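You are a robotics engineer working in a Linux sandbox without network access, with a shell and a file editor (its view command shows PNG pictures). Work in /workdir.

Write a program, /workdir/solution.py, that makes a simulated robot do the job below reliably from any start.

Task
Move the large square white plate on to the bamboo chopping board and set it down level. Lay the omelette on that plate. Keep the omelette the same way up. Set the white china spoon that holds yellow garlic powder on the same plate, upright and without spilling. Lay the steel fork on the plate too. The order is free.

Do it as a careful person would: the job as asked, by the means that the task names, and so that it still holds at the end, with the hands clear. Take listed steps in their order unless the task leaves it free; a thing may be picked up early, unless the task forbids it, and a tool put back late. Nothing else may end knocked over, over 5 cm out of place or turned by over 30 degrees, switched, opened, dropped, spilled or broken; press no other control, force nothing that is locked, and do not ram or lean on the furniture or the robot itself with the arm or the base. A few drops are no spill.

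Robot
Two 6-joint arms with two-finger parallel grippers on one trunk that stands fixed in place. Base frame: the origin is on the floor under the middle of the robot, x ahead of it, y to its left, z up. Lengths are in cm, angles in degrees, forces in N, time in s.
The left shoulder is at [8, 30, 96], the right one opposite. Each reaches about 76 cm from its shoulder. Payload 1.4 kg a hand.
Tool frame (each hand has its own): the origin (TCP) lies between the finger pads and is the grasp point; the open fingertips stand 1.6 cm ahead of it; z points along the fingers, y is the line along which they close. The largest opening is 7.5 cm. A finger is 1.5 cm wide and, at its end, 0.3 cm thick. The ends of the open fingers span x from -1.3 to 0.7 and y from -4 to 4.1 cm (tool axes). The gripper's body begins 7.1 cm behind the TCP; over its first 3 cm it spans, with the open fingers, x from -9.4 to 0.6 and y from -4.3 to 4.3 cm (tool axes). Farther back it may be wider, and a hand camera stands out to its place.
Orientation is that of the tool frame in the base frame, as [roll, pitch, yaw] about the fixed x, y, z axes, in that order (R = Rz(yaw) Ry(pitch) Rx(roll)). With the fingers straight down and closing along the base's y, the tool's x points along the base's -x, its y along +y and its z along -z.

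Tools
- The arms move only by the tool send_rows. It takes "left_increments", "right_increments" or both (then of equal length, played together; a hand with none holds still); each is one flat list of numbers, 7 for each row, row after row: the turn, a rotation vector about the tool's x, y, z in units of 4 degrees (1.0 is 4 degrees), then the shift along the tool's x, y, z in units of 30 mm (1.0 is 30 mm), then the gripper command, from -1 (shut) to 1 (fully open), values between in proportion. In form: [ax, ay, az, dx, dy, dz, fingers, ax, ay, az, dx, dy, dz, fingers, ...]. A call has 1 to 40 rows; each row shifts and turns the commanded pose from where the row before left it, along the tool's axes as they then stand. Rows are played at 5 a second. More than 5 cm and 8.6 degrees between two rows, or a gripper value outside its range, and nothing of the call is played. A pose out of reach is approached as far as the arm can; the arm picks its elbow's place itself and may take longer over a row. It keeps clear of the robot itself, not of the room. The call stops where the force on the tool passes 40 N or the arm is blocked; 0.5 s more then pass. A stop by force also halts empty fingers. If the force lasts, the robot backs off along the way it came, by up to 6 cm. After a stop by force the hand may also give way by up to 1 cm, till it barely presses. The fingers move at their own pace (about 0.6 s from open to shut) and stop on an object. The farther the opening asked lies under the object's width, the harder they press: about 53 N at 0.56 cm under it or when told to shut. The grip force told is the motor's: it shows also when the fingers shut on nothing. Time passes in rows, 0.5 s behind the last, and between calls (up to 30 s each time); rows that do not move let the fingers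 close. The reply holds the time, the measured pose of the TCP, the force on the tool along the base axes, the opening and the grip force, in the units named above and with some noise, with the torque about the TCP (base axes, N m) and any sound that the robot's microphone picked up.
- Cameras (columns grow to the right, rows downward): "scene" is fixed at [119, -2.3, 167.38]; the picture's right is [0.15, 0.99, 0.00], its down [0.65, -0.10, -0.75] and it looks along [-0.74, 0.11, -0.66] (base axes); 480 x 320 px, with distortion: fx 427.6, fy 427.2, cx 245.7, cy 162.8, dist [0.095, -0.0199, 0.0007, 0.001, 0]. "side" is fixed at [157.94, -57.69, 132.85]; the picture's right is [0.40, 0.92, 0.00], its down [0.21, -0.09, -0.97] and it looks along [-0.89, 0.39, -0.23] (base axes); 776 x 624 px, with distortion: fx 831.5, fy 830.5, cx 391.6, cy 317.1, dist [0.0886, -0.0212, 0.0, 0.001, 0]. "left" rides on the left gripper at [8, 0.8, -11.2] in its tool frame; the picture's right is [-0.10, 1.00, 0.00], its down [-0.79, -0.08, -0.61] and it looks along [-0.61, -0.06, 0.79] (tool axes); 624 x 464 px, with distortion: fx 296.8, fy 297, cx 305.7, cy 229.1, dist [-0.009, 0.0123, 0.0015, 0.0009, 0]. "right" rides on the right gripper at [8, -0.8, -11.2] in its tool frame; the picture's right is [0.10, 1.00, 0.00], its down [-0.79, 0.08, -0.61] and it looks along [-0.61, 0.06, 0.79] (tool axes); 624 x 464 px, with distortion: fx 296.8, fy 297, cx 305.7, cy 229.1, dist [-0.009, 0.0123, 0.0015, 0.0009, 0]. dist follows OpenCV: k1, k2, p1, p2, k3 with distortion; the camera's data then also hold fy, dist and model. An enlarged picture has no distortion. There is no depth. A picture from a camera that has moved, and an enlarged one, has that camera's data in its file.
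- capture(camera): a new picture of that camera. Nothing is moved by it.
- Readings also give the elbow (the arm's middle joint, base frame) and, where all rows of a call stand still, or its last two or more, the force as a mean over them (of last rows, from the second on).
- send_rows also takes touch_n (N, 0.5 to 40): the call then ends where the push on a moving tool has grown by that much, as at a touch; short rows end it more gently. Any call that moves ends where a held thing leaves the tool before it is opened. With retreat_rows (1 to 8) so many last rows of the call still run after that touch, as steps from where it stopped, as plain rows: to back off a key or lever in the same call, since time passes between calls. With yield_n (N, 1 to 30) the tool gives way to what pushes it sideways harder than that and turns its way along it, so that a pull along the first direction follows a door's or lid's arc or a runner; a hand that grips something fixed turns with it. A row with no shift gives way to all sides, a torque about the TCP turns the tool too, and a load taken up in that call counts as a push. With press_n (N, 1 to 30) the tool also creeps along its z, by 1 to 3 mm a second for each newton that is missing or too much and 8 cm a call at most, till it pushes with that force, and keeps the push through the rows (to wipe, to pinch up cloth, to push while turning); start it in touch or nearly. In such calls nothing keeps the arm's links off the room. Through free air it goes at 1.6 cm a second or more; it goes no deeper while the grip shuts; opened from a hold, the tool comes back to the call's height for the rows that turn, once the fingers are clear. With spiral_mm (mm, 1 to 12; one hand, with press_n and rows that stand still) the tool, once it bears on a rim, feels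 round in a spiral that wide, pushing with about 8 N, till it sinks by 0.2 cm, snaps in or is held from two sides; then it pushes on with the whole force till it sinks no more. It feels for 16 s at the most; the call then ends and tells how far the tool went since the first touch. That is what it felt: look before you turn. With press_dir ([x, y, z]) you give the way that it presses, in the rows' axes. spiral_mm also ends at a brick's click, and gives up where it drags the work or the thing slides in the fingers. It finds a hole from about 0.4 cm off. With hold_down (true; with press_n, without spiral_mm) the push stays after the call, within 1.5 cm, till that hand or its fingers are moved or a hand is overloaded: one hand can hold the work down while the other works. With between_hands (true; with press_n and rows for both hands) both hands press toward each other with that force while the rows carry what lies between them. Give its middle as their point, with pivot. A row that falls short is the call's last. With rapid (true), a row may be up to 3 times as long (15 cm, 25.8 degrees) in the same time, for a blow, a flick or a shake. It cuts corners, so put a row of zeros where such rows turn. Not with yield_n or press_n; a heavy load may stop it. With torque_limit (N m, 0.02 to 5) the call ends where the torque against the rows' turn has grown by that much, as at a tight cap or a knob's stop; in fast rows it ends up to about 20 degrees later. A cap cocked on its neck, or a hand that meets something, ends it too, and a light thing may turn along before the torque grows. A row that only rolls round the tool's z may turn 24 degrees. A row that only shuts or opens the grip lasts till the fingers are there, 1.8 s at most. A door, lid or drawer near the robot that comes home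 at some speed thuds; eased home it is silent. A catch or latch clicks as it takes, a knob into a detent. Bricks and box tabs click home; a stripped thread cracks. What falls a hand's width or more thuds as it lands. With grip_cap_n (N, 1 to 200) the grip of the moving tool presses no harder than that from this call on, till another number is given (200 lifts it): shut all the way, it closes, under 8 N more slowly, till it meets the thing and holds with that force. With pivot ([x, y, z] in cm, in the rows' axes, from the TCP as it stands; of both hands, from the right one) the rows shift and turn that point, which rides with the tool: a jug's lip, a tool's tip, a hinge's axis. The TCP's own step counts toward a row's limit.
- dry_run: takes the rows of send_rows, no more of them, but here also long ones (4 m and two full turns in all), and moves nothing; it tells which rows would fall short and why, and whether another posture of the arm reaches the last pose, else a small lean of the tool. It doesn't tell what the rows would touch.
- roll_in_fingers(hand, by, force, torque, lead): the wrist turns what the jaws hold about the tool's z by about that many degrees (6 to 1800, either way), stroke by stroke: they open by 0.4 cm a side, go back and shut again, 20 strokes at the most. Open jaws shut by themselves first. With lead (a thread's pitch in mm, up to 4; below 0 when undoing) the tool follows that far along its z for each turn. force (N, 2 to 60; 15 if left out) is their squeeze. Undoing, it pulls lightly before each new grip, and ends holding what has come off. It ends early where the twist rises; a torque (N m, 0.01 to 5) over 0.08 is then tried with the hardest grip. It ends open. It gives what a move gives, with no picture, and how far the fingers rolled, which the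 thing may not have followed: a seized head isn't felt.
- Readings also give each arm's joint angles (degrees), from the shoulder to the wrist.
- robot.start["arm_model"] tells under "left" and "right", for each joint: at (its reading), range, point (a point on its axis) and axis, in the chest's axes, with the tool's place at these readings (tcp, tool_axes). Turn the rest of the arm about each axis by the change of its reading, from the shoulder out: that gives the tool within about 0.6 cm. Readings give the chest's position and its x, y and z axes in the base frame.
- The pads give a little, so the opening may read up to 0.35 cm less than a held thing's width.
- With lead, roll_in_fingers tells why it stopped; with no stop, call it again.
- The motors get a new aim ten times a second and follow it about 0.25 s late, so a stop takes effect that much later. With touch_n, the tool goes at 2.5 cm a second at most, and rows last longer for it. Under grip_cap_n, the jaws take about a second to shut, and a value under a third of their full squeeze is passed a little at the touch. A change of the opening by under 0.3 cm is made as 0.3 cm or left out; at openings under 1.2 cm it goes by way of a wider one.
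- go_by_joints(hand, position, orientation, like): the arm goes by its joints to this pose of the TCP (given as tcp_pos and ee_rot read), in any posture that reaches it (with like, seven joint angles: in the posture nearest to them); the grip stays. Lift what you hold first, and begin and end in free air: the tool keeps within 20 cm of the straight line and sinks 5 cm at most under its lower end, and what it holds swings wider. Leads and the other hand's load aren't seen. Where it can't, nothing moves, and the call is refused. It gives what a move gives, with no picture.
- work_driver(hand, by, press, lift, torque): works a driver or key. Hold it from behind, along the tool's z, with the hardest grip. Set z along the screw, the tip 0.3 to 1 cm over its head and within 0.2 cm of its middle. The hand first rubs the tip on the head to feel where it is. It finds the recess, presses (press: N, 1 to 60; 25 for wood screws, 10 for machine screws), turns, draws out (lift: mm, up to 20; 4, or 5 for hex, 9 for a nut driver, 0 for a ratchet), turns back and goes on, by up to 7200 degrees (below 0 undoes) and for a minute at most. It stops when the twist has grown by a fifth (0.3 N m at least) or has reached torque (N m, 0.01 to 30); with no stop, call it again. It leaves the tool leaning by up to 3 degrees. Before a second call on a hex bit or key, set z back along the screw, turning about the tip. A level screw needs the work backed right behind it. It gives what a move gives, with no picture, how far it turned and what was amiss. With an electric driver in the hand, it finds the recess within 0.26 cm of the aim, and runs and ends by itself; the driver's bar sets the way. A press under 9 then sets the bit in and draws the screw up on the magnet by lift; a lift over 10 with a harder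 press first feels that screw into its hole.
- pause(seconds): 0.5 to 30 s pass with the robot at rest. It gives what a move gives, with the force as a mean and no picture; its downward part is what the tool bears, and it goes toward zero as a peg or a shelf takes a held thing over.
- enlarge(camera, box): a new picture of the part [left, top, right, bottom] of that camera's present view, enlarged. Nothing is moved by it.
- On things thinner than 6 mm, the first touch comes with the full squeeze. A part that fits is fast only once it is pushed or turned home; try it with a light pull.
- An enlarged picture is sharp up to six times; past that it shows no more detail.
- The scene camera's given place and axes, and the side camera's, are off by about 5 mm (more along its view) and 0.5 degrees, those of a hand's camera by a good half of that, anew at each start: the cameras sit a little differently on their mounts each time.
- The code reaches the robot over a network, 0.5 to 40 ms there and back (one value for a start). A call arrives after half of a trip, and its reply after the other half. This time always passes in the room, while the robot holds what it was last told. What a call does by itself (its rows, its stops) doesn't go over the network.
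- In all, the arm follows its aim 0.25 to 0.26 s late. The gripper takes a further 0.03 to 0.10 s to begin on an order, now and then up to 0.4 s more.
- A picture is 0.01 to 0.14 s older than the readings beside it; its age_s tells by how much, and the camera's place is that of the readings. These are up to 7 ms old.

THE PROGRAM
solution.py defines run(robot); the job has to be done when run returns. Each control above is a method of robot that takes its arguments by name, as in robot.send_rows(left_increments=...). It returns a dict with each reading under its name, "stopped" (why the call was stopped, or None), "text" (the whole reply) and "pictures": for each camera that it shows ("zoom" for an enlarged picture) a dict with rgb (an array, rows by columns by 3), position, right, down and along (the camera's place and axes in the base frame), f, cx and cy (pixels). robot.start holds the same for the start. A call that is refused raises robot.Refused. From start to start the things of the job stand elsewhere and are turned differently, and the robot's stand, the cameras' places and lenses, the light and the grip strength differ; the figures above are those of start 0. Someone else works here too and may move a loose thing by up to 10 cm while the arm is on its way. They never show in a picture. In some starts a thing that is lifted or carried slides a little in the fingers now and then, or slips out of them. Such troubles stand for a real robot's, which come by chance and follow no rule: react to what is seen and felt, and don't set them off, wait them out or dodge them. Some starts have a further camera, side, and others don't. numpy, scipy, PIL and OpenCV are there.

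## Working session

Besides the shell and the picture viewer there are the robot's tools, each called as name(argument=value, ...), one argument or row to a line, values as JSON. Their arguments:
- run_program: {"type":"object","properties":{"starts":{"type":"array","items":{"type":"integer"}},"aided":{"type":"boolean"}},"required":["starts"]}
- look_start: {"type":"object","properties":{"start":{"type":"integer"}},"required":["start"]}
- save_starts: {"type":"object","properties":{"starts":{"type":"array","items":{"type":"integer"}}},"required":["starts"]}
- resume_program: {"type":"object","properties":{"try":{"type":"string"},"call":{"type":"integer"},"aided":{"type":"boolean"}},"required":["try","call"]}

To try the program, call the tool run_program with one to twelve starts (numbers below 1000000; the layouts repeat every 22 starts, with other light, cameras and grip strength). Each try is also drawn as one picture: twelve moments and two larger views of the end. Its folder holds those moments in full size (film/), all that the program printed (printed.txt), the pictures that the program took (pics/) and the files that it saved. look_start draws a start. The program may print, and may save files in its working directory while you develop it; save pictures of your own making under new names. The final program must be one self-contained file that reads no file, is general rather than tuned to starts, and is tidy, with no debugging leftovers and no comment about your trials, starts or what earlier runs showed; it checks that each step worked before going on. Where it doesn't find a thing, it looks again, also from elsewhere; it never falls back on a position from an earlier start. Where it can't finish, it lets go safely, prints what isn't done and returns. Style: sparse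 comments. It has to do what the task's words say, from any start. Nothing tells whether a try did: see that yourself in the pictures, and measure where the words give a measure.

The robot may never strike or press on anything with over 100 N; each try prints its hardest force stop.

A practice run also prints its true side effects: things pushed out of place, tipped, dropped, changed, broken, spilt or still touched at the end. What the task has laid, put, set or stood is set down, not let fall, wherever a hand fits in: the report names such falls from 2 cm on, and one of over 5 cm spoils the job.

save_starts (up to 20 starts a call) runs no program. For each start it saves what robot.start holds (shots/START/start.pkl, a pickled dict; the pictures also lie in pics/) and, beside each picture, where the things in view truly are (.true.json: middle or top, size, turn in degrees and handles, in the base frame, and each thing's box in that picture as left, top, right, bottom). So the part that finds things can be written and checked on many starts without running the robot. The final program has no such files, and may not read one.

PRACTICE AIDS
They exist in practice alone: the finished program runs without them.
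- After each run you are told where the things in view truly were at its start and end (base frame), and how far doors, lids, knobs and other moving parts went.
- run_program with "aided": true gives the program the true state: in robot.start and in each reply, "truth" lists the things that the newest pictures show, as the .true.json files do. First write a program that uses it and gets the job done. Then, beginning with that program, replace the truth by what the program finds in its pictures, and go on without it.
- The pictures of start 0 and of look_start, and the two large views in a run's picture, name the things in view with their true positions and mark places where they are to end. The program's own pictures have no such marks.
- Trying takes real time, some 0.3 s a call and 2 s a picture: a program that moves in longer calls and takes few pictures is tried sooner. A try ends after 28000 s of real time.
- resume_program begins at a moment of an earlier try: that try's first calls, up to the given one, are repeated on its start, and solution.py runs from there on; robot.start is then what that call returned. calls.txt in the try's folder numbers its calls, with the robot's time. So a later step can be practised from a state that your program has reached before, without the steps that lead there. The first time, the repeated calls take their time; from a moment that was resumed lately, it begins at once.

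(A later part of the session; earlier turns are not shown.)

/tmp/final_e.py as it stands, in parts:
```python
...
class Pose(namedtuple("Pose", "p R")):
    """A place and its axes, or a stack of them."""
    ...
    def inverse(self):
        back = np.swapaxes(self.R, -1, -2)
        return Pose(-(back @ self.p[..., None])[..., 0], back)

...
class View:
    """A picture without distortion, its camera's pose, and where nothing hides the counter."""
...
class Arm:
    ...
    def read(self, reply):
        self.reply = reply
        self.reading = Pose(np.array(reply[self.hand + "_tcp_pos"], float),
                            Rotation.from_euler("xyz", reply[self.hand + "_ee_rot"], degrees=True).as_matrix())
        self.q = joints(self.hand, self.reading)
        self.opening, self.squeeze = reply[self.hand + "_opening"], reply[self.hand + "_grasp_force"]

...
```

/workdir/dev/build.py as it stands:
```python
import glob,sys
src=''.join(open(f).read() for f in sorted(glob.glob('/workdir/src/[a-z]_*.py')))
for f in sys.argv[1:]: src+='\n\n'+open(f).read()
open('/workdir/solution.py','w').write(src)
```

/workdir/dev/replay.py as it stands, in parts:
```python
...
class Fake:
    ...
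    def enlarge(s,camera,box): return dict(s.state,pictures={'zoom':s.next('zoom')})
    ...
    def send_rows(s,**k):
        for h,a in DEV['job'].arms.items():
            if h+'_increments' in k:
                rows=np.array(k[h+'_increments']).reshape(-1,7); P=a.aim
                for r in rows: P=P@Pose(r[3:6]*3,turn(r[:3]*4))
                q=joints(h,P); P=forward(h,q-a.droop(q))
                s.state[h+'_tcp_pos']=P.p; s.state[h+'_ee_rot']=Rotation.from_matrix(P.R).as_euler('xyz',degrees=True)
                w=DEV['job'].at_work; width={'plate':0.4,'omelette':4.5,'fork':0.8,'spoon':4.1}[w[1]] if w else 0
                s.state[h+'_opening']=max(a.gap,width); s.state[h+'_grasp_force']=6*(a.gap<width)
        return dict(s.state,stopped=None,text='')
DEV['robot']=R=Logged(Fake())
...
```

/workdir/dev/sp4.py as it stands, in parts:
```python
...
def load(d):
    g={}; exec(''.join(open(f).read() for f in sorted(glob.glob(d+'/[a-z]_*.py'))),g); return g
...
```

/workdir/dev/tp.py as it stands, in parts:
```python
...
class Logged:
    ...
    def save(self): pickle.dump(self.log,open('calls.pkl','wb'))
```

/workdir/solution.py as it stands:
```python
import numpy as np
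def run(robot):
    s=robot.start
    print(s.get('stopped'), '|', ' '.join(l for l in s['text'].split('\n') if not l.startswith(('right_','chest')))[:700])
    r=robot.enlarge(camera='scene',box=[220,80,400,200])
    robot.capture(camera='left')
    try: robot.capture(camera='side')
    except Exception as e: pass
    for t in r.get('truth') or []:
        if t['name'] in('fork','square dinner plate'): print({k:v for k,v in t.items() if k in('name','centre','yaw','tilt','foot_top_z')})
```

resume_program(
  try="062_start551",
  call=145,
  aided=true,
)

```text
start 551: the program ran to its end; ended at 314 s after 3 calls; force stops 0; side effects: fork was let fall 3 cm into its place; picture: runs/065_start551/film.png
truly, at the start (base frame, cm): square dinner plate middle [55.0, -22.0, 93.1], turned -90.0 degrees; chopping board top [55.7, 0.5, 91.7], turned 0.0 degrees; omelette middle [51.5, 23.0, 91.0]; china garlic spoon middle [58.8, 29.0, 91.4], turned 113.0 degrees; fork middle [41.5, 28.7, 91.1], turned -78.0 degrees; kitchen scale middle [53.0, -22.0, 90.9], turned -90.0 degrees; top right island drawer middle [62.7, -28.0, 77.9], slid to 0.0 (shut 0.0, open 47.5); bamboo chopping board middle [54.0, 3.0, 90.9], turned 0.0 degrees; island cupboard door middle [42.9, 29.9, 51.0], turned to 0.0 degrees (shut 0.0, open 108.0); second right island drawer middle [62.7, -28.0, 63.5], slid to 0.0 (shut 0.0, open 47.5)
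truly, at the end (base frame, cm): square dinner plate middle [58.5, -7.0, 93.0], turned -100.0 degrees; chopping board top [55.7, 0.5, 91.7], turned 0.0 degrees; omelette middle [54.3, -8.9, 93.6]; china garlic spoon middle [58.8, 29.0, 91.4], turned 113.0 degrees; fork middle [47.8, 11.9, 92.6], turned -29.0 degrees; bamboo chopping board middle [54.0, 3.0, 90.9], turned 0.0 degrees; kitchen scale middle [52.9, -22.4, 90.9], turned -92.0 degrees; kitchen scale tare button middle [44.2, -27.6, 91.9], slid to -0.0 (shut 0.0, open 0.2); flat woven place mat middle [87.9, 20.2, 90.1], its own corners [[67.0, 37.5, 90.1], [79.6, -5.7, 90.1], [108.6, 2.8, 90.1], [96.0, 46.0, 90.1]], 100% lying open; china salt spoon middle [78.5, 36.9, 91.6], turned -57.0 degrees; top right island drawer middle [62.7, -28.0, 77.9], slid to 0.0 (shut 0.0, open 47.5)
truly, parts that move: top right island drawer slides from 0 (shut) to 475 (open) mm: 0 at the start, 0 to 0 on the way, 0 at the end; island cupboard door turns from 0 (shut) to 108 (open) degrees: 0 at the start, 0 to 0 on the way, 0 at the end; second right island drawer slides from 0 (shut) to 475 (open) mm: 0 at the start, 0 to 0 on the way, 0 at the end; kitchen scale tare button slides from 0 (shut) to 2 (open) mm: -0 at the start, -0 to -0 on the way, -0 at the end
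stopped in row 24 (left hand): the held thing left the tool; the commanded pose is now the measured one | time: 313.6 left_tcp_pos: [50.73, 8.01, 98.32] left_ee_rot: [-178.7, 37.1, 139.0] left_wrist_force: [0.5, -0.3, 0.0] left_ft_torque: [0.02, 0.04, 0.03] left_opening: 0.08 left_grasp_force: 0.1 left_joint angles: [23.5, 27.5, 0.0, 74.4, 42.7, 78.3, -14.2] left_elbow: [19.0, 24.29, 119.41] left joints allow a turn about the tool's z of: [100.0, -130.0] stopped in row 24 (left hand): the held thing left the tool; the commanded pose is now the measured one
{'name': 'square dinner plate', 'centre': [58.5, -7.0, 93.0], 'yaw': -100.0, 'tilt': 0, 'foot_top_z': [91.7, 94.4]}
{'name': 'fork', 'centre': [47.8, 11.9, 92.6], 'yaw': -29.0, 'tilt': 2, 'foot_top_z': [91.1, 94.1]}
```

```bash
cd /workdir && python3 dev/build.py dev/tp.py dev/trace.py && cat dev/inject.py | head -40; cat dev/mkprobe.py | head -30
```

```text
import zlib
_trace=Arm.trace
def trace(self,poses,**o):
    job=DEV['job']
    if 'rng' not in DEV:
        DEV['rng']=np.random.default_rng(zlib.crc32(DEV['robot'].start['pictures']['scene']['rgb'].tobytes())); DEV['left']=dict(DROPS)
        for k,v in DROPS.items(): DEV['left'][k]=int(v)+(DEV['rng'].random()<v%1)
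    name=job.at_work and job.at_work[1]
    import sys as _s
    if job.hold and DEV['left'].get(name,0)>0 and _s._getframe(1).f_code.co_name in('carry','carry_plate') and len(poses)>8:
        DEV['left']=dict(DEV['left']); DEV['left'][name]-=1
        k=int(len(poses)*DEV['rng'].uniform(*WHEN))+1
        _trace(self,poses[:k],rest=0,**o)
        gap=self.gap; self.gap=min(7.5,max(self.opening,GRIPS[name].width if name in GRIPS else 1.5)+1.0); self.play([],4); self.gap=gap
        if name!='plate': self.play([],4)
        else: self.gap=RIM_OPENING
        t={x:y for x,y in DEV['robot'].truth.items() if name in x}
        print(f"#{DEV['robot'].n} DROP !! {name} {k}/{len(poses)}",[(v['centre'],v.get('yaw'),v.get('tilt')) for v in t.values()][:1])
        self.aim,self.bias=self.reading,np.zeros(6)
        raise Stopped('left the tool')
    return _trace(self,poses,**o)
Arm.trace=trace
import sys,re,numpy as np
t=open(f'runs/{sys.argv[1]}/trace.txt').read()
x=np.array(re.search(r'calibrate left \[([^\]]*)\]',t)[1].split(),float)
m=re.findall(r'find plate 1v \((\S+) (\S+) \S+ \S+\) score (\S+) off \[\s*(\S+)\s+(\S+)',t)[0]
tr=re.search(r'SLIDE .*place=\((\S+) (\S+)',t); b={'529':(54,3),'535':(49,13),'523':(54,18),'531':(54,18)}[sys.argv[1][-3:]]
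print(f"XERR={x.tolist()}; GOFF={(float(tr[1])-b[0],float(tr[2])-b[1])}; START={{}}; BOARDXY={b}; PRESSES={sys.argv[2]}")
```

run_program(
  starts=[551],
  aided=true,
)

```text
start 551: the program ran to its end; ended at 312 s after 163 calls; force stops 0; side effects: none; picture: runs/066_start551/film.png
truly, at the start (base frame, cm): square dinner plate middle [55.0, -22.0, 93.1], turned -90.0 degrees; chopping board top [55.7, 0.5, 91.7], turned 0.0 degrees; omelette middle [51.5, 23.0, 91.0]; china garlic spoon middle [58.8, 29.0, 91.4], turned 113.0 degrees; fork middle [41.5, 28.7, 91.1], turned -78.0 degrees; kitchen scale middle [53.0, -22.0, 90.9], turned -90.0 degrees; top right island drawer middle [62.7, -28.0, 77.9], slid to 0.0 (shut 0.0, open 47.5); bamboo chopping board middle [54.0, 3.0, 90.9], turned 0.0 degrees; island cupboard door middle [42.9, 29.9, 51.0], turned to 0.0 degrees (shut 0.0, open 108.0); second right island drawer middle [62.7, -28.0, 63.5], slid to 0.0 (shut 0.0, open 47.5)
truly, at the end (base frame, cm): square dinner plate middle [54.4, 1.8, 93.0], turned -76.0 degrees; chopping board top [55.7, 0.5, 91.7], turned 0.0 degrees; omelette middle [51.3, -1.8, 93.6]; china garlic spoon middle [58.1, 4.9, 93.9], turned 150.0 degrees; fork middle [54.3, 2.0, 94.1], turned -30.0 degrees; kitchen scale tare button middle [44.4, -27.5, 91.9], slid to -0.0 (shut 0.0, open 0.2); kitchen scale middle [53.0, -22.0, 90.9], turned -90.0 degrees
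truly, parts that move: top right island drawer slides from 0 (shut) to 475 (open) mm: 0 at the start, 0 to 0 on the way, 0 at the end; island cupboard door turns from 0 (shut) to 108 (open) degrees: 0 at the start, 0 to 0 on the way, 0 at the end; second right island drawer slides from 0 (shut) to 475 (open) mm: 0 at the start, 0 to 0 on the way, 0 at the end; kitchen scale tare button slides from 0 (shut) to 2 (open) mm: -0 at the start, -0 to -0 on the way, -0 at the end

real 611
```

```bash
cd /workdir && cp /tmp/final_e.py solution.py && nproc && sed -e "s|return dict(s.state,stopped=None,text='')|s.sent=getattr(s,'sent',[])+[(k,dict(s.state))]; pickle.dump(s.sent,open('/tmp/sent_%s.pkl'%os.environ['PYTHONHASHSEED'],'wb'))\n        if s.files[0].endswith('146_zoom.png'): s.state['left_opening']=min(s.state['left_opening'],0.05) if DEV['job'].left.gap==0 else s.state['left_opening']; return dict(s.state,stopped=None,text='')\n        return dict(s.state,stopped=None,text='')|" -e 's/^import sys,/import os,sys,/' dev/replay.py > /tmp/replay2.py
cat > /tmp/hs.py <<'E'
print(list(set(["omelette","fork","spoon"])-set(["board","plate","scale"])))
E
for h in $(seq 1 30); do echo $h $(PYTHONHASHSEED=$h python3 /tmp/hs.py); done | grep "\['spoon', 'fork', 'omelette'\]"
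```

```text
2
4 ['spoon', 'fork', 'omelette']
6 ['spoon', 'fork', 'omelette']
30 ['spoon', 'fork', 'omelette']
```

```bash
cd /workdir && (for h in 4 6; do (PYTHONHASHSEED=$h timeout 400 python3 /tmp/replay2.py 062_start551 551 > /tmp/rp_$h.txt 2>&1 &) ; done; sleep 200); for h in 4 6; do tail -2 /tmp/rp_$h.txt | cut -c1-150; done; cut -c1-130 /tmp/rp_4.txt | sed -n '/pic 123_left/,/pic 183/p' | grep -v "travel\|laying_plan . left spoon" | head -70
```

```text
#149 lay . fork !! End out of step at /workdir/runs/062_start551/pics/182_zoom.png wanted left
END out of step at /workdir/runs/062_start551/pics/182_zoom.png wanted left
#149 lay . fork !! End out of step at /workdir/runs/062_start551/pics/182_zoom.png wanted left
END out of step at /workdir/runs/062_start551/pics/182_zoom.png wanted left
   pic 123_left.png
   pic 124_zoom.png
#107 find fork 2v (41.64 28.12 90.03 y-76) score 0.30
#107 find spoon 2v (58.16 30.36 90.00 y115) score 0.23
#107 close_in . fork -> plan m=-0.21 lean=35 bank=0 hold=(-0.94 0.00 1.85 y-180) place=(54.63 1.71 93.64 y-31)
#108 grip (3.0,) o=3.0 f=0 z=97.27
#108 aim (41.64 28.12 90.03 y-76)
#109 glide miss [-0.22 -0.03  0.01] [0.4 0.2 0.2] z=94.70 bias [ 0.16  0.2  -0.2   0.23  0.03  0.12] F=[0.5, -0.6, 0.3] o=3.0
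   pic 128_left.png
   pic 129_zoom.png
#111 find fork 2v (41.80 28.12 90.03 y-78) score 0.31
#111 aim (41.48 28.84 90.06 y-76)
#112 glide miss [-0.04  0.2  -0.3 ] [-0.3  0.3  0.2] z=92.32 bias [-0.1  -0.2  -0.28  0.25 -0.19 -0.14] F=[0.5, -0.6, 0.3] o=3.0
#113 glide miss [-0.02 -0.13  0.2 ] [ 0.5 -0.2 -0.1] z=92.12 bias [-0.1  -0.2  -0.28  0.25 -0.19 -0.14] F=[0.5, -0.6, 0.3] o=3.0
#114 lower miss [-0.02 -0.13  0.  ] [ 0.5 -0.2 -0.1] z=91.91 bias [-0.1  -0.2  -0.28  0.25 -0.19 -0.14] F=[0.5, -0.6, 0.3] o=3.0
#115 grip (0, 30) o=0.8 f=6 z=91.91
   pic 135_left.png
   pic 136_zoom.png
#117 find fork 2v (41.88 28.76 90.09 y-75) score 0.25
#117 look_at_hold (-1.01 -0.39 1.82 y178)
#118 glide miss [ 0.08 -0.15  0.52] [ 0.3 -0.5 -0.2] z=93.57 bias [ 0.03  0.2   0.18 -0.15 -0.19 -0.13] F=[0.5, -0.6, 0.3] o=0.05
#118 lay . fork !! Lost the fork is not in the fingers
#119 grip (0.0,) o=0.05 f=6 z=93.57
#120 grip (1.7000000000000002,) o=1.7000000000000002 f=0 z=93.57
#121 glide miss [-0.01  0.15  0.09] [ 0.2 -0.   0.3] z=96.26 bias [ 0.03  0.2   0.18 -0.15 -0.19 -0.13] F=[0.5, -0.6, 0.3] o=1.700
#122 glide miss [ 0.03  0.2  -0.23] [-0.1  0.4  0.3] z=98.82 bias [-0.13 -0.2   0.28 -0.23 -0.22 -0.19] F=[0.5, -0.6, 0.3] o=1.700
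#122 let_go .
   pic 146_zoom.png
#125 find plate 1v (54.38 1.28 91.80 y15) score 0.63
   pic 147_zoom.png
#126 board_is_there . -> .
   pic 148_zoom.png
#127 find spoon 1v (58.40 30.20 90.00 y112) score 0.44
   pic 149_zoom.png
#128 find omelette 1v (51.70 -2.44 92.97 y-21) score 0.60
   pic 150_zoom.png
   pic 151_zoom.png
   pic 152_zoom.png
#131 find fork 3v (42.68 26.00 90.03 y-75) score 0.30
   pic 153_zoom.png
#132 find fork 1v (42.68 25.92 90.03 y-75) score 0.26
#132 seek . .
#132 look_round .
#132 laying_plan . left fork -> plan m=-0.21 lean=35 bank=0 hold=(-0.94 0.00 1.85 y180) place=(54.63 1.71 93.64 y-31)
#132 next_thing . -> fork
#133 grip (7.5,) o=7.5 f=0 z=104.84
#133 laying_plan . left fork -> plan m=-0.21 lean=35 bank=0 hold=(-0.94 0.00 1.85 y180) place=(54.63 1.71 93.64 y-31)
   pic 158_left.png
   pic 159_zoom.png
#137 find fork 2v (42.52 26.56 90.03 y-74) score 0.29
#137 find spoon 2v (58.16 30.44 90.00 y115) score 0.26
#137 close_in . fork -> plan m=-0.21 lean=35 bank=0 hold=(-0.94 0.00 1.85 y180) place=(54.63 1.71 93.64 y-31)
#138 grip (3.0,) o=3.0 f=0 z=97.33
#138 aim (42.52 26.56 90.03 y-74)
#139 glide miss [-0.22 -0.04  0.02] [0.4 0.1 0.1] z=94.70 bias [ 0.16  0.2  -0.2   0.23  0.17  0.13] F=[0.5, -0.6, 0.3] o=3.0
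   pic 163_left.png
   pic 164_zoom.png
#141 find fork 2v (42.76 26.00 90.03 y-75) score 0.26
#141 aim (42.44 26.64 90.06 y-74)
#142 glide miss [-0.03  0.09 -0.29] [-0.4  0.3  0. ] z=92.17 bias [-0.1  -0.2  -0.28  0.25 -0.17 -0.13] F=[0.5, -0.6, 0.3] o=3.0
#143 glide miss [-0.03 -0.14  0.2 ] [ 0.4 -0.2 -0.1] z=91.96 bias [-0.1  -0.2  -0.28  0.25 -0.17 -0.13] F=[0.5, -0.6, 0.3] o=3.0
#144 lower miss [-0.02  0.03  0.  ] [ 0.4 -0.2  0.2] z=91.76 bias [-0.1  -0.2  -0.28  0.25 -0.17 -0.13] F=[0.5, -0.6, 0.3] o=3.0
#145 grip (0, 30) o=0.8 f=6 z=91.76
   pic 168_left.png
   pic 169_zoom.png
#147 find fork 2v (42.60 25.84 90.09 y-74) score 0.31
#147 look_at_hold (-1.79 0.08 1.67 y179)
#148 glide miss [ 0.08 -0.02  0.53] [ 0.2 -0.5  0. ] z=93.66 bias [-0.11  0.2   0.18 -0.15 -0.17 -0.13] F=[0.5, -0.6, 0.3] o=0.8
#149 lay . fork !! End out of step at /workdir/runs/062_start551/pics/182_zoom.png wanted left
END out of step at /workdir/runs/062_start551/pics/182_zoom.png wanted left
```

```bash
cd /workdir && python3 - <<'E'
import pickle,numpy as np
s=pickle.load(open('/tmp/sent_4.pkl','rb'))
rows=np.array(s[-1][0]['left_increments']).reshape(-1,7); print(len(rows))
open('solution.py','w').write(f'''import numpy as np
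ROWS=np.array({rows.round(5).tolist()})
def run(robot):
    for a in range(0,len(ROWS),2):
        s=robot.send_rows(left_increments=ROWS[a:a+2].ravel().tolist())
        r=robot.enlarge(camera='scene',box=[250,80,385,170])
        T={{t['name']:t for t in r.get('truth') or []}}
        f,p=T.get('fork',{{}}),T.get('square dinner plate',{{}})
        print(a+2,s['left_tcp_pos'],s['left_opening'],'F',f.get('centre'),f.get('yaw'),f.get('tilt'),f.get('foot_top_z'),'P',p.get('centre'),p.get('yaw'))
        if s['stopped']: print(s['stopped']); break
''')
E
```

```text
37
```

resume_program(
  try="062_start551",
  call=144,
  aided=true,
)

```text
start 551: the program ran to its end; ended at 326 s after 38 calls; force stops 0; side effects: fork is still touched; picture: runs/067_start551/film.png
truly, at the start (base frame, cm): square dinner plate middle [55.0, -22.0, 93.1], turned -90.0 degrees; chopping board top [55.7, 0.5, 91.7], turned 0.0 degrees; omelette middle [51.5, 23.0, 91.0]; china garlic spoon middle [58.8, 29.0, 91.4], turned 113.0 degrees; fork middle [41.5, 28.7, 91.1], turned -78.0 degrees; kitchen scale middle [53.0, -22.0, 90.9], turned -90.0 degrees; top right island drawer middle [62.7, -28.0, 77.9], slid to 0.0 (shut 0.0, open 47.5); bamboo chopping board middle [54.0, 3.0, 90.9], turned 0.0 degrees; island cupboard door middle [42.9, 29.9, 51.0], turned to 0.0 degrees (shut 0.0, open 108.0); second right island drawer middle [62.7, -28.0, 63.5], slid to 0.0 (shut 0.0, open 47.5)
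truly, at the end (base frame, cm): square dinner plate middle [54.1, 1.6, 93.0], turned -76.0 degrees; chopping board top [55.7, 0.5, 91.7], turned 0.0 degrees; omelette middle [51.1, -2.0, 93.6]; china garlic spoon middle [58.8, 29.0, 91.4], turned 113.0 degrees; fork middle [53.5, 1.5, 97.5], turned -31.0 degrees; bamboo chopping board middle [54.0, 3.0, 90.9], turned 0.0 degrees; kitchen scale middle [53.0, -22.0, 90.9], turned -90.0 degrees; kitchen scale tare button middle [44.4, -27.5, 91.9], slid to -0.0 (shut 0.0, open 0.2); top right island drawer middle [62.7, -28.0, 77.9], slid to 0.0 (shut 0.0, open 47.5); flat woven place mat middle [87.9, 20.2, 90.1], its own corners [[67.0, 37.5, 90.1], [79.6, -5.7, 90.1], [108.6, 2.8, 90.1], [96.0, 46.0, 90.1]], 100% lying open; china salt spoon middle [78.5, 36.9, 91.6], turned -57.0 degrees
truly, parts that move: top right island drawer slides from 0 (shut) to 475 (open) mm: 0 at the start, 0 to 0 on the way, 0 at the end; island cupboard door turns from 0 (shut) to 108 (open) degrees: 0 at the start, 0 to 0 on the way, 0 at the end; second right island drawer slides from 0 (shut) to 475 (open) mm: 0 at the start, 0 to 0 on the way, 0 at the end; kitchen scale tare button slides from 0 (shut) to 2 (open) mm: -0 at the start, -0 to -0 on the way, -0 at the end
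2 [42.76, 25.36, 93.7] 0.6 F [42.5, 25.8, 92.7] -73.0 3 [91.5, 93.8] P [54.1, 1.6, 93.0] -76.0
4 [43.16, 24.53, 94.42] 0.6 F [42.9, 24.9, 93.4] -71.0 3 [92.2, 94.6] P [54.1, 1.6, 93.0] -76.0
6 [43.67, 23.61, 95.35] 0.6 F [43.4, 24.0, 94.3] -70.0 3 [93.1, 95.5] P [54.1, 1.6, 93.0] -76.0
8 [44.3, 22.45, 96.38] 0.68 F [44.1, 22.9, 95.3] -67.0 2 [93.9, 96.7] P [54.1, 1.6, 93.0] -76.0
10 [44.56, 21.06, 97.01] 0.6 F [44.4, 21.4, 96.0] -65.0 5 [94.0, 97.9] P [54.1, 1.6, 93.0] -76.0
12 [45.27, 19.56, 97.66] 0.6 F [45.1, 19.9, 96.6] -63.0 5 [94.7, 98.5] P [54.1, 1.6, 93.0] -76.0
14 [46.16, 17.84, 97.71] 0.6 F [46.0, 18.2, 96.7] -59.0 5 [94.7, 98.6] P [54.1, 1.6, 93.0] -76.0
16 [46.95, 15.94, 97.44] 0.6 F [46.8, 16.3, 96.4] -56.0 5 [94.4, 98.4] P [54.1, 1.6, 93.0] -76.0
18 [47.86, 13.7, 97.49] 0.6 F [47.7, 14.0, 96.4] -52.0 5 [94.5, 98.4] P [54.1, 1.6, 93.0] -76.0
20 [48.83, 11.69, 97.8] 0.6 F [48.7, 12.0, 96.7] -49.0 5 [94.8, 98.7] P [54.1, 1.6, 93.0] -76.0
22 [49.66, 9.8, 97.53] 0.6 F [49.5, 10.1, 96.4] -46.0 5 [94.5, 98.4] P [54.1, 1.6, 93.0] -76.0
24 [50.83, 7.86, 97.94] 0.6 F [50.7, 8.2, 96.9] -42.0 5 [95.0, 98.8] P [54.1, 1.6, 93.0] -76.0
26 [51.31, 6.31, 97.94] 0.6 F [51.2, 6.6, 96.9] -39.0 5 [94.9, 98.8] P [54.1, 1.6, 93.0] -76.0
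28 [51.84, 4.95, 98.41] 0.6 F [51.7, 5.2, 97.3] -37.0 5 [95.4, 99.2] P [54.1, 1.6, 93.0] -76.0
30 [52.44, 3.8, 98.46] 0.6 F [52.3, 4.1, 97.4] -35.0 5 [95.4, 99.3] P [54.1, 1.6, 93.0] -76.0
32 [52.88, 2.84, 98.55] 0.6 F [52.8, 3.1, 97.5] -34.0 5 [95.6, 99.4] P [54.1, 1.6, 93.0] -76.0
34 [53.22, 2.06, 98.71] 0.6 F [53.1, 2.3, 97.6] -32.0 5 [95.7, 99.5] P [54.1, 1.6, 93.0] -76.0
36 [53.65, 1.35, 98.67] 0.6 F [53.5, 1.5, 97.5] -31.0 5 [95.6, 99.5] P [54.1, 1.6, 93.0] -76.0
38 [53.64, 1.31, 98.66] 0.6 F [53.5, 1.5, 97.5] -31.0 5 [95.6, 99.5] P [54.1, 1.6, 93.0] -76.0
```

```bash
cd /workdir && sed -i 's/for a in range(0,len(ROWS),2):/for a,b in ((0,14),(14,18),(18,37)):/; s/ROWS\[a:a+2\]/ROWS[a:b]/; s/print(a+2,/print(b,/' solution.py
```

```text
(no output)
```

resume_program(
  try="062_start551",
  call=144,
  aided=true,
)

```text
start 551: the program ran to its end; ended at 317 s after 6 calls; force stops 0; side effects: fork is still touched; plate is still touched; picture: runs/068_start551/film.png
truly, at the start (base frame, cm): square dinner plate middle [55.0, -22.0, 93.1], turned -90.0 degrees; chopping board top [55.7, 0.5, 91.7], turned 0.0 degrees; omelette middle [51.5, 23.0, 91.0]; china garlic spoon middle [58.8, 29.0, 91.4], turned 113.0 degrees; fork middle [41.5, 28.7, 91.1], turned -78.0 degrees; kitchen scale middle [53.0, -22.0, 90.9], turned -90.0 degrees; top right island drawer middle [62.7, -28.0, 77.9], slid to 0.0 (shut 0.0, open 47.5); bamboo chopping board middle [54.0, 3.0, 90.9], turned 0.0 degrees; island cupboard door middle [42.9, 29.9, 51.0], turned to 0.0 degrees (shut 0.0, open 108.0); second right island drawer middle [62.7, -28.0, 63.5], slid to 0.0 (shut 0.0, open 47.5)
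truly, at the end (base frame, cm): square dinner plate middle [58.6, -7.5, 93.1], turned -97.0 degrees; chopping board top [55.7, 0.5, 91.7], turned 0.0 degrees; omelette middle [54.5, -9.8, 93.4]; china garlic spoon middle [58.8, 29.0, 91.4], turned 113.0 degrees; fork middle [53.0, 5.2, 95.9], turned -23.0 degrees; bamboo chopping board middle [54.0, 3.0, 90.9], turned 0.0 degrees; kitchen scale middle [52.9, -22.7, 90.9], turned -93.0 degrees; kitchen scale tare button middle [44.1, -27.7, 91.9], slid to -0.0 (shut 0.0, open 0.2); flat woven place mat middle [87.9, 20.2, 90.1], its own corners [[67.0, 37.5, 90.1], [79.6, -5.7, 90.1], [108.6, 2.8, 90.1], [96.0, 46.0, 90.1]], 100% lying open; top right island drawer middle [62.7, -28.0, 77.9], slid to 0.0 (shut 0.0, open 47.5); china salt spoon middle [78.5, 36.9, 91.6], turned -57.0 degrees
truly, parts that move: top right island drawer slides from 0 (shut) to 475 (open) mm: 0 at the start, 0 to 0 on the way, 0 at the end; island cupboard door turns from 0 (shut) to 108 (open) degrees: 0 at the start, 0 to 0 on the way, 0 at the end; second right island drawer slides from 0 (shut) to 475 (open) mm: 0 at the start, 0 to 0 on the way, 0 at the end; kitchen scale tare button slides from 0 (shut) to 2 (open) mm: -0 at the start, -0 to -0 on the way, -0 at the end
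14 [46.03, 17.8, 97.61] 0.57 F [45.9, 18.1, 95.9] -59.0 22 [91.1, 100.6] P [54.1, 1.6, 93.0] -76.0
18 [47.34, 14.7, 97.25] 0.57 F [47.2, 15.1, 95.5] -52.0 24 [90.5, 100.6] P [54.7, 0.5, 93.0] -79.0
37 [53.11, 4.53, 97.58] 0.57 F [53.0, 5.2, 95.9] -23.0 28 [90.3, 101.4] P [58.6, -7.5, 93.1] -97.0
```

```bash
cd /workdir && python3 - <<'E'
import re
s=open('solution.py').read()
rows=s.split('\n')[1]
open('/tmp/rows551.py','w').write(rows+'\n')
open('solution.py','w').write('import numpy as np\nfrom scipy.spatial.transform import Rotation as Ro\n'+rows+'''
def run(robot):
    def tell(tag,s):
        r=robot.enlarge(camera='scene',box=[250,80,385,170])
        T={t['name']:t for t in r.get('truth') or []}
        f,p=T.get('fork',{}),T.get('square dinner plate',{})
        print(tag,s['left_tcp_pos'],s['left_opening'],s['left_grasp_force'],'F',f.get('centre'),f.get('yaw'),f.get('tilt'),'P',p.get('centre'),s['stopped'])
    tell('pause',robot.pause(seconds=4))
    R=Ro.from_euler('xyz',robot.start['left_ee_rot'],degrees=True).as_matrix()
    tell('up',robot.send_rows(left_increments=[0,0,0,*(R[2]*0.7/3),-1]*8))
    for a,b in ((0,14),(14,18),(18,37)):
        tell(b,robot.send_rows(left_increments=ROWS[a:b].ravel().tolist()))
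''')
E
grep -n "fork" runs/066_start551/trace.txt | cut -c1-140 | sed -n 8,30p; python3 - <<'E'
import pickle
L=pickle.load(open('/workdir/runs/066_start551/calls.pkl','rb'))
for i,(n,k,r) in enumerate(L):
    if n=='send_rows' and 100<i<122: print(i+1,r['left_tcp_pos'],r['left_ee_rot'],r['left_opening'],r['left_grasp_force'])
E
```

```text
118:#99 next_thing . -> fork
120:#100 laying_plan . left fork -> plan m=-0.21 lean=35 bank=0 hold=(-0.94 0.00 1.85 y-180) place=(54.83 1.90 93.64 y-30)
122:#104 find fork 2v (41.64 28.12 90.03 y-76) score 0.30 off [-0.01 -0.31  0.03] 2
124:#104 close_in . fork -> plan m=-0.21 lean=35 bank=0 hold=(-0.94 0.00 1.85 y-180) place=(54.83 1.90 93.64 y-30)
128:#108 find fork 2v (41.88 27.88 90.03 y-78) score 0.30 off [ 0.23 -0.55  0.03] -0
133:      TRUE #111 fork [41.3, 28.7, 91.1] yaw -77.0 tilt 0
135:#113 find fork 2v (41.72 27.96 90.09 y-77) score 0.27 off [ 0.27 -0.47  0.09] -0
137:      TRUE #114 fork [41.1, 28.5, 91.7] yaw -77.0 tilt 1
139:      TRUE #115 fork [41.3, 28.5, 92.2] yaw -77.0 tilt 1
141:      TRUE #116 fork [53.9, 2.3, 97.9] yaw -30.0 tilt 1
144:#118 find fork 2v (54.42 1.99 96.71 y-31) score 0.34 off [ 0.28 -0.08  0.01] -1
146:      TRUE #119 fork [54.1, 2.2, 98.0] yaw -30.0 tilt 1
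148:      TRUE #120 fork [54.3, 2.1, 95.0] yaw -30.0 tilt 1
150:      TRUE #121 fork [54.3, 2.1, 94.4] yaw -30.0 tilt 1
153:      TRUE #122 fork [54.3, 2.0, 94.1] yaw -30.0 tilt 3
157:#124 lay . fork
161:#129 find fork 1v (54.75 1.66 93.24 y-30) score 0.41 off [ 0.21 -0.11  0.84] -1
207:#161 find fork 1v (54.83 1.58 93.23 y-30) score 0.41 off [ 0.29 -0.19  0.83] -1
102 [41.53, 30.99, 97.83] [177.4, 37.2, 100.1] 7.49 0.1
105 [41.72, 30.84, 97.88] [177.2, 37.4, 99.7] 3.02 0.0
106 [41.6, 29.07, 94.96] [178.6, 37.7, 102.0] 3.02 0.0
109 [41.43, 29.67, 93.1] [177.6, 37.6, 101.1] 3.02 0.0
110 [41.39, 29.61, 92.3] [177.9, 37.6, 101.3] 3.02 0.1
111 [41.36, 29.56, 92.19] [178.2, 37.6, 101.4] 0.65 39.9
114 [41.16, 29.34, 92.84] [179.4, 37.6, 102.1] 0.65 39.9
115 [41.33, 29.5, 93.34] [178.8, 37.6, 101.8] 0.65 39.8
116 [53.06, 2.65, 99.06] [-177.5, 37.1, 149.0] 0.65 39.9
119 [53.41, 2.74, 99.14] [-177.5, 36.6, 149.3] 0.65 39.8
120 [53.54, 2.6, 96.2] [-177.4, 35.7, 149.3] 0.65 40.3
121 [53.54, 2.49, 95.73] [-177.5, 36.2, 149.1] 0.65 39.7
122 [53.57, 2.53, 95.73] [-177.4, 36.2, 149.2] 1.74 0.1
```

resume_program(
  try="062_start551",
  call=144,
  aided=true,
)

```text
start 551: the program ran to its end; ended at 324 s after 10 calls; force stops 0; side effects: fork is still touched; picture: runs/069_start551/film.png
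truly, at the start (base frame, cm): square dinner plate middle [55.0, -22.0, 93.1], turned -90.0 degrees; chopping board top [55.7, 0.5, 91.7], turned 0.0 degrees; omelette middle [51.5, 23.0, 91.0]; china garlic spoon middle [58.8, 29.0, 91.4], turned 113.0 degrees; fork middle [41.5, 28.7, 91.1], turned -78.0 degrees; kitchen scale middle [53.0, -22.0, 90.9], turned -90.0 degrees; top right island drawer middle [62.7, -28.0, 77.9], slid to 0.0 (shut 0.0, open 47.5); bamboo chopping board middle [54.0, 3.0, 90.9], turned 0.0 degrees; island cupboard door middle [42.9, 29.9, 51.0], turned to 0.0 degrees (shut 0.0, open 108.0); second right island drawer middle [62.7, -28.0, 63.5], slid to 0.0 (shut 0.0, open 47.5)
truly, at the end (base frame, cm): square dinner plate middle [54.1, 1.6, 93.0], turned -76.0 degrees; chopping board top [55.7, 0.5, 91.7], turned 0.0 degrees; omelette middle [51.1, -2.0, 93.6]; china garlic spoon middle [58.8, 29.0, 91.4], turned 113.0 degrees; fork middle [52.7, 2.7, 102.0], turned -33.0 degrees; bamboo chopping board middle [54.0, 3.0, 90.9], turned 0.0 degrees; kitchen scale middle [53.0, -22.0, 90.9], turned -90.0 degrees; kitchen scale tare button middle [44.4, -27.5, 91.9], slid to -0.0 (shut 0.0, open 0.2); top right island drawer middle [62.7, -28.0, 77.9], slid to 0.0 (shut 0.0, open 47.5); flat woven place mat middle [87.9, 20.2, 90.1], its own corners [[67.0, 37.5, 90.1], [79.6, -5.7, 90.1], [108.6, 2.8, 90.1], [96.0, 46.0, 90.1]], 100% lying open; china salt spoon middle [78.5, 36.9, 91.6], turned -57.0 degrees
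truly, parts that move: top right island drawer slides from 0 (shut) to 475 (open) mm: 0 at the start, 0 to 0 on the way, 0 at the end; island cupboard door turns from 0 (shut) to 108 (open) degrees: 0 at the start, 0 to 0 on the way, 0 at the end; second right island drawer slides from 0 (shut) to 475 (open) mm: 0 at the start, 0 to 0 on the way, 0 at the end; kitchen scale tare button slides from 0 (shut) to 2 (open) mm: -0 at the start, -0 to -0 on the way, -0 at the end
pause [42.6, 25.97, 93.55] 0.6 30.7 F [42.3, 26.3, 92.5] -74.0 3 P [54.1, 1.6, 93.0] None
up [42.66, 26.05, 99.13] 0.57 29.3 F [42.4, 26.3, 97.3] -74.0 20 P [54.1, 1.6, 93.0] None
14 [46.05, 17.69, 103.26] 0.57 30.6 F [45.9, 18.0, 101.5] -59.0 20 P [54.1, 1.6, 93.0] None
18 [47.87, 13.66, 103.09] 0.57 30.1 F [47.7, 13.8, 101.3] -52.0 20 P [54.1, 1.6, 93.0] None
37 [52.96, 2.44, 103.77] 0.57 30.0 F [52.7, 2.7, 102.0] -33.0 21 P [54.1, 1.6, 93.0] None
```

```bash
cd /workdir && cp /tmp/final_e.py solution.py && python3 - <<'E'
import glob,json,numpy as np,pickle
from PIL import Image
exec(open('/tmp/final_e.py').read())
np.set_printoptions(precision=2,suppress=True)
def pic(f):
    d=json.load(open(f[:-4]+'.json')); d['rgb']=np.array(Image.open(f).convert('RGB')); return d
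s=pickle.load(open('shots/551/start.pkl','rb'))
rd=Pose(np.array(s['left_tcp_pos']),Rotation.from_euler('xyz',s['left_ee_rot'],degrees=True).as_matrix())
mount=rd.inverse()@View(pic('runs/062_start551/pics/000_left.png')).given
for n in ('123','128','135','158','163','168'):
    P=View(pic(f'runs/062_start551/pics/{n}_left.png')).given@mount.inverse(); print(n,P.p,Rotation.from_matrix(P.R).as_euler('xyz',degrees=True))
for f in sorted(glob.glob('runs/066_start551/pics/1[123]*_left.png')):
    P=View(pic(f)).given@mount.inverse(); print(f[-12:],P.p,Rotation.from_matrix(P.R).as_euler('xyz',degrees=True))
M=Image.new('RGB',(1560,780))
for k,f in enumerate(['128_left','135_left','136_zoom','163_left','168_left','169_zoom']):
    im=Image.open(f'runs/062_start551/pics/{f}.png').convert('RGB'); im.thumbnail((520,390)); M.paste(im,(k%3*520,k//3*390))
M.save('/tmp/m.png')
E
grep "calibrate left" runs/066_start551/trace.txt /tmp/rp_4.txt | cut -c1-200; sed -n 125,140p runs/066_start551/trace.txt | cut -c1-120
```

```text
123 [41.48 31.06 97.71] [177.75  37.25 100.51]
128 [41.55 28.85 94.86] [178.57  37.84 101.84]
135 [41.59 30.03 92.01] [178.63  37.56 100.42]
158 [42.14 28.48 97.58] [178.79  37.34 102.82]
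163 [42.67 26.77 95.02] [178.21  37.77 102.81]
168 [42.74 25.81 92.09] [178.84  37.72 104.47]
124_left.png [41.66 30.87 97.82] [177.51  37.2  100.12]
129_left.png [41.71 28.97 94.94] [178.8   37.69 102.1 ]
134_left.png [41.49 29.48 92.16] [178.33  37.6  101.5 ]
runs/066_start551/trace.txt:#29 calibrate left [-0.38  0.99  1.13  0.14 -2.43 -1.81  0.5  -0.44 -0.01  0.14 -1.89 -0.28 -0.12  0.22  0.22 -0.44  0.04] [0.33, 0.36, 0.32, 0.26, 0.2, 0.4, 0.31] t=46.7
/tmp/rp_4.txt:#29 calibrate left [-0.34  0.98  0.92  0.4  -2.42 -1.76  0.52 -0.47 -0.12  0.09 -1.92 -0.27 -0.13  0.22  0.21 -0.45  0.05] [0.35, 0.38, 0.37, 0.23, 0.28, 0.38, 0.34] t=0.0
#105 grip (3.0,) o=3.02 f=0.0 z=97.55
#105 aim (41.64 28.12 90.03 y-76)
#106 glide miss [ 0.02  0.09 -0.06] [-0.2  0.3 -0.2] z=94.62 bias [ 0.12 -0.2   0.33 -0.35  0.14 -0.21] F=[4.1, 2.9, 1.6
#108 find fork 2v (41.88 27.88 90.03 y-78) score 0.30 off [ 0.23 -0.55  0.03] -0
#108 aim (41.48 28.68 90.06 y-76)
#109 glide miss [-0.02 -0.06  0.15] [ 0.  -0.4  0. ] z=92.77 bias [ 0.05  0.22  0.04 -0.1   0.12 -0.14] F=[0.3, -0.5, 2.
#110 glide miss [-0.07 -0.12  0.05] [-0.  -0.2  0. ] z=91.97 bias [ 0.05  0.22  0.04 -0.1   0.12 -0.14] F=[-0.9, -0.4, 1
#110 lower miss [-0.07 -0.12  0.05] [-0.  -0.2  0. ] z=91.97 bias [ 0.05  0.22  0.04 -0.1   0.12 -0.14] F=[-0.9, -0.4, 1
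      TRUE #111 fork [41.3, 28.7, 91.1] yaw -77.0 tilt 0
#111 grip (0, 30) o=0.65 f=39.9 z=91.86
#113 find fork 2v (41.72 27.96 90.09 y-77) score 0.27 off [ 0.27 -0.47  0.09] -0
#113 look_at_hold (-1.55 -0.22 1.77 y-179)
      TRUE #114 fork [41.1, 28.5, 91.7] yaw -77.0 tilt 1
#114 glide miss [-0.2  -0.21 -0.49] [-0.2  0.9 -0. ] z=92.51 bias [ 0.14 -0.18 -0.34  0.08  0.12 -0.13] F=[-1.2, 0.6, -2
      TRUE #115 fork [41.3, 28.5, 92.2] yaw -77.0 tilt 1
#115 settle miss [-0.02 -0.05  0.01] [-0.1  0.5  0. ] z=93.01 bias [ 0.1  -0.42 -0.01 -0.32  0.12 -0.02] F=[2.5, 1.3, -0
```

View /tmp/m.png

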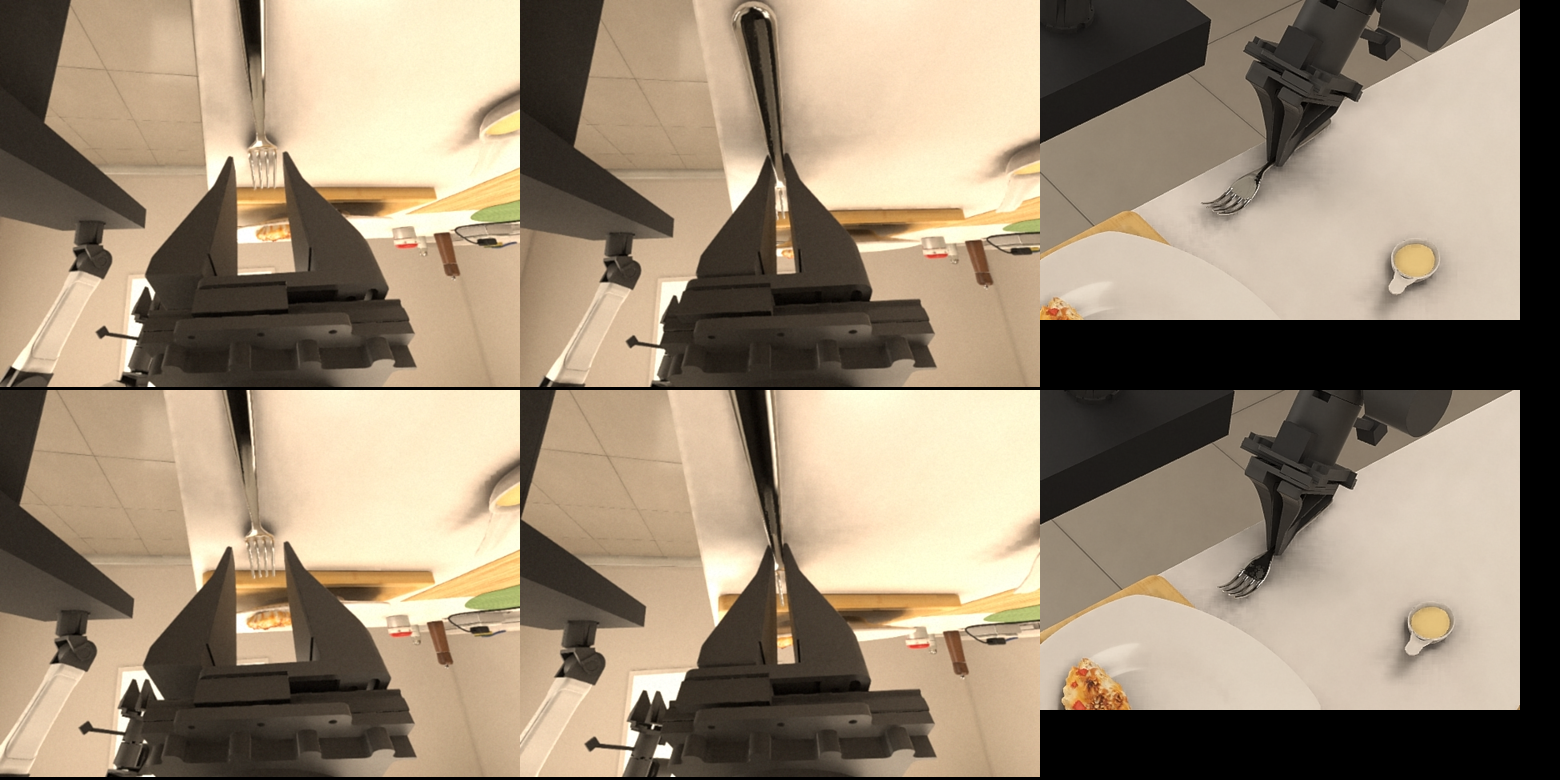

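```bash
cd /workdir && python3 - <<'E'
import glob,numpy as np
from PIL import Image
rows=[]
for d in glob.glob('shots/*'):
    n=int(d.split('/')[1]); o=[]
    for c in('scene','left'):
        a=np.array(Image.open(f'{d}/pics/000_{c}.png').convert('RGB')); o+= [(a.min(2)>246).mean(),np.percentile(a,90)]
    rows.append((n,*o))
rows=np.array(rows); print(len(rows))
np.set_printoptions(precision=2,suppress=True,linewidth=200)
k=np.argsort(-rows[:,1])[:24]; print('scene',[(int(r[0]),round(r[1],2)) for r in rows[k]])
k=np.argsort(-rows[:,3])[:14]; print('left',[(int(r[0]),round(r[3],2)) for r in rows[k]])
print('dark scene',[(int(r[0]),int(r[2])) for r in rows[np.argsort(rows[:,2])[:8]]],'dark left',[(int(r[0]),int(r[4])) for r in rows[np.argsort(rows[:,4])[:8]]])
o=[]
for d in sorted(glob.glob('runs/*')):
    f=d+'/pics/000_scene.png'
    try: a=np.array(Image.open(f).convert('RGB'))
    except: continue
    g=(a.min(2)>246).mean()
    if g>0.05: o.append((d[5:],round(g,2),len(glob.glob(d+'/views.pkl'))))
print(o)
E
df -h /workdir | tail -1
```

```text
245
scene [(318, np.float64(0.38)), (278, np.float64(0.3)), (550, np.float64(0.29)), (19, np.float64(0.26)), (34, np.float64(0.25)), (485, np.float64(0.22)), (496, np.float64(0.09)), (238, np.float64(0.05)), (490, np.float64(0.04)), (464, np.float64(0.04)), (294, np.float64(0.03)), (407, np.float64(0.03)), (409, np.float64(0.03)), (475, np.float64(0.02)), (241, np.float64(0.02)), (18, np.float64(0.02)), (21, np.float64(0.02)), (247, np.float64(0.01)), (446, np.float64(0.01)), (469, np.float64(0.01)), (439, np.float64(0.01)), (208, np.float64(0.01)), (473, np.float64(0.01)), (33, np.float64(0.01))]
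left [(436, np.float64(0.33)), (448, np.float64(0.29)), (491, np.float64(0.25)), (35, np.float64(0.24)), (469, np.float64(0.2)), (442, np.float64(0.19)), (493, np.float64(0.19)), (279, np.float64(0.17)), (409, np.float64(0.13)), (496, np.float64(0.12)), (460, np.float64(0.11)), (232, np.float64(0.11)), (402, np.float64(0.11)), (472, np.float64(0.08))]
dark scene [(215, 171), (5, 185), (15, 185), (233, 186), (206, 189), (205, 197), (263, 201), (438, 201)] dark left [(246, 164), (267, 165), (479, 169), (202, 171), (297, 178), (413, 182), (488, 184), (17, 185)]
[('006_start19', np.float64(0.26), 0), ('025_start278', np.float64(0.3), 1), ('025_start34', np.float64(0.25), 1), ('027_start34', np.float64(0.25), 1), ('033_start313', np.float64(0.07), 0), ('033_start317', np.float64(0.11), 0), ('033_start318', np.float64(0.38), 0), ('039_start19', np.float64(0.26), 1), ('039_start485', np.float64(0.22), 1), ('040_start318', np.float64(0.38), 1), ('049_start522', np.float64(0.12), 0), ('050_start531', np.float64(0.14), 0), ('050_start532', np.float64(0.12), 0), ('056_start531', np.float64(0.14), 1), ('057_start531', np.float64(0.14), 1), ('060_start531', np.float64(0.14), 1), ('060_start532', np.float64(0.12), 1), ('061_start540', np.float64(0.19), 0), ('062_start550', np.float64(0.29), 0), ('062_start553', np.float64(0.11), 0)]
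/dev/vda        252G   18G   64G  22% /
```

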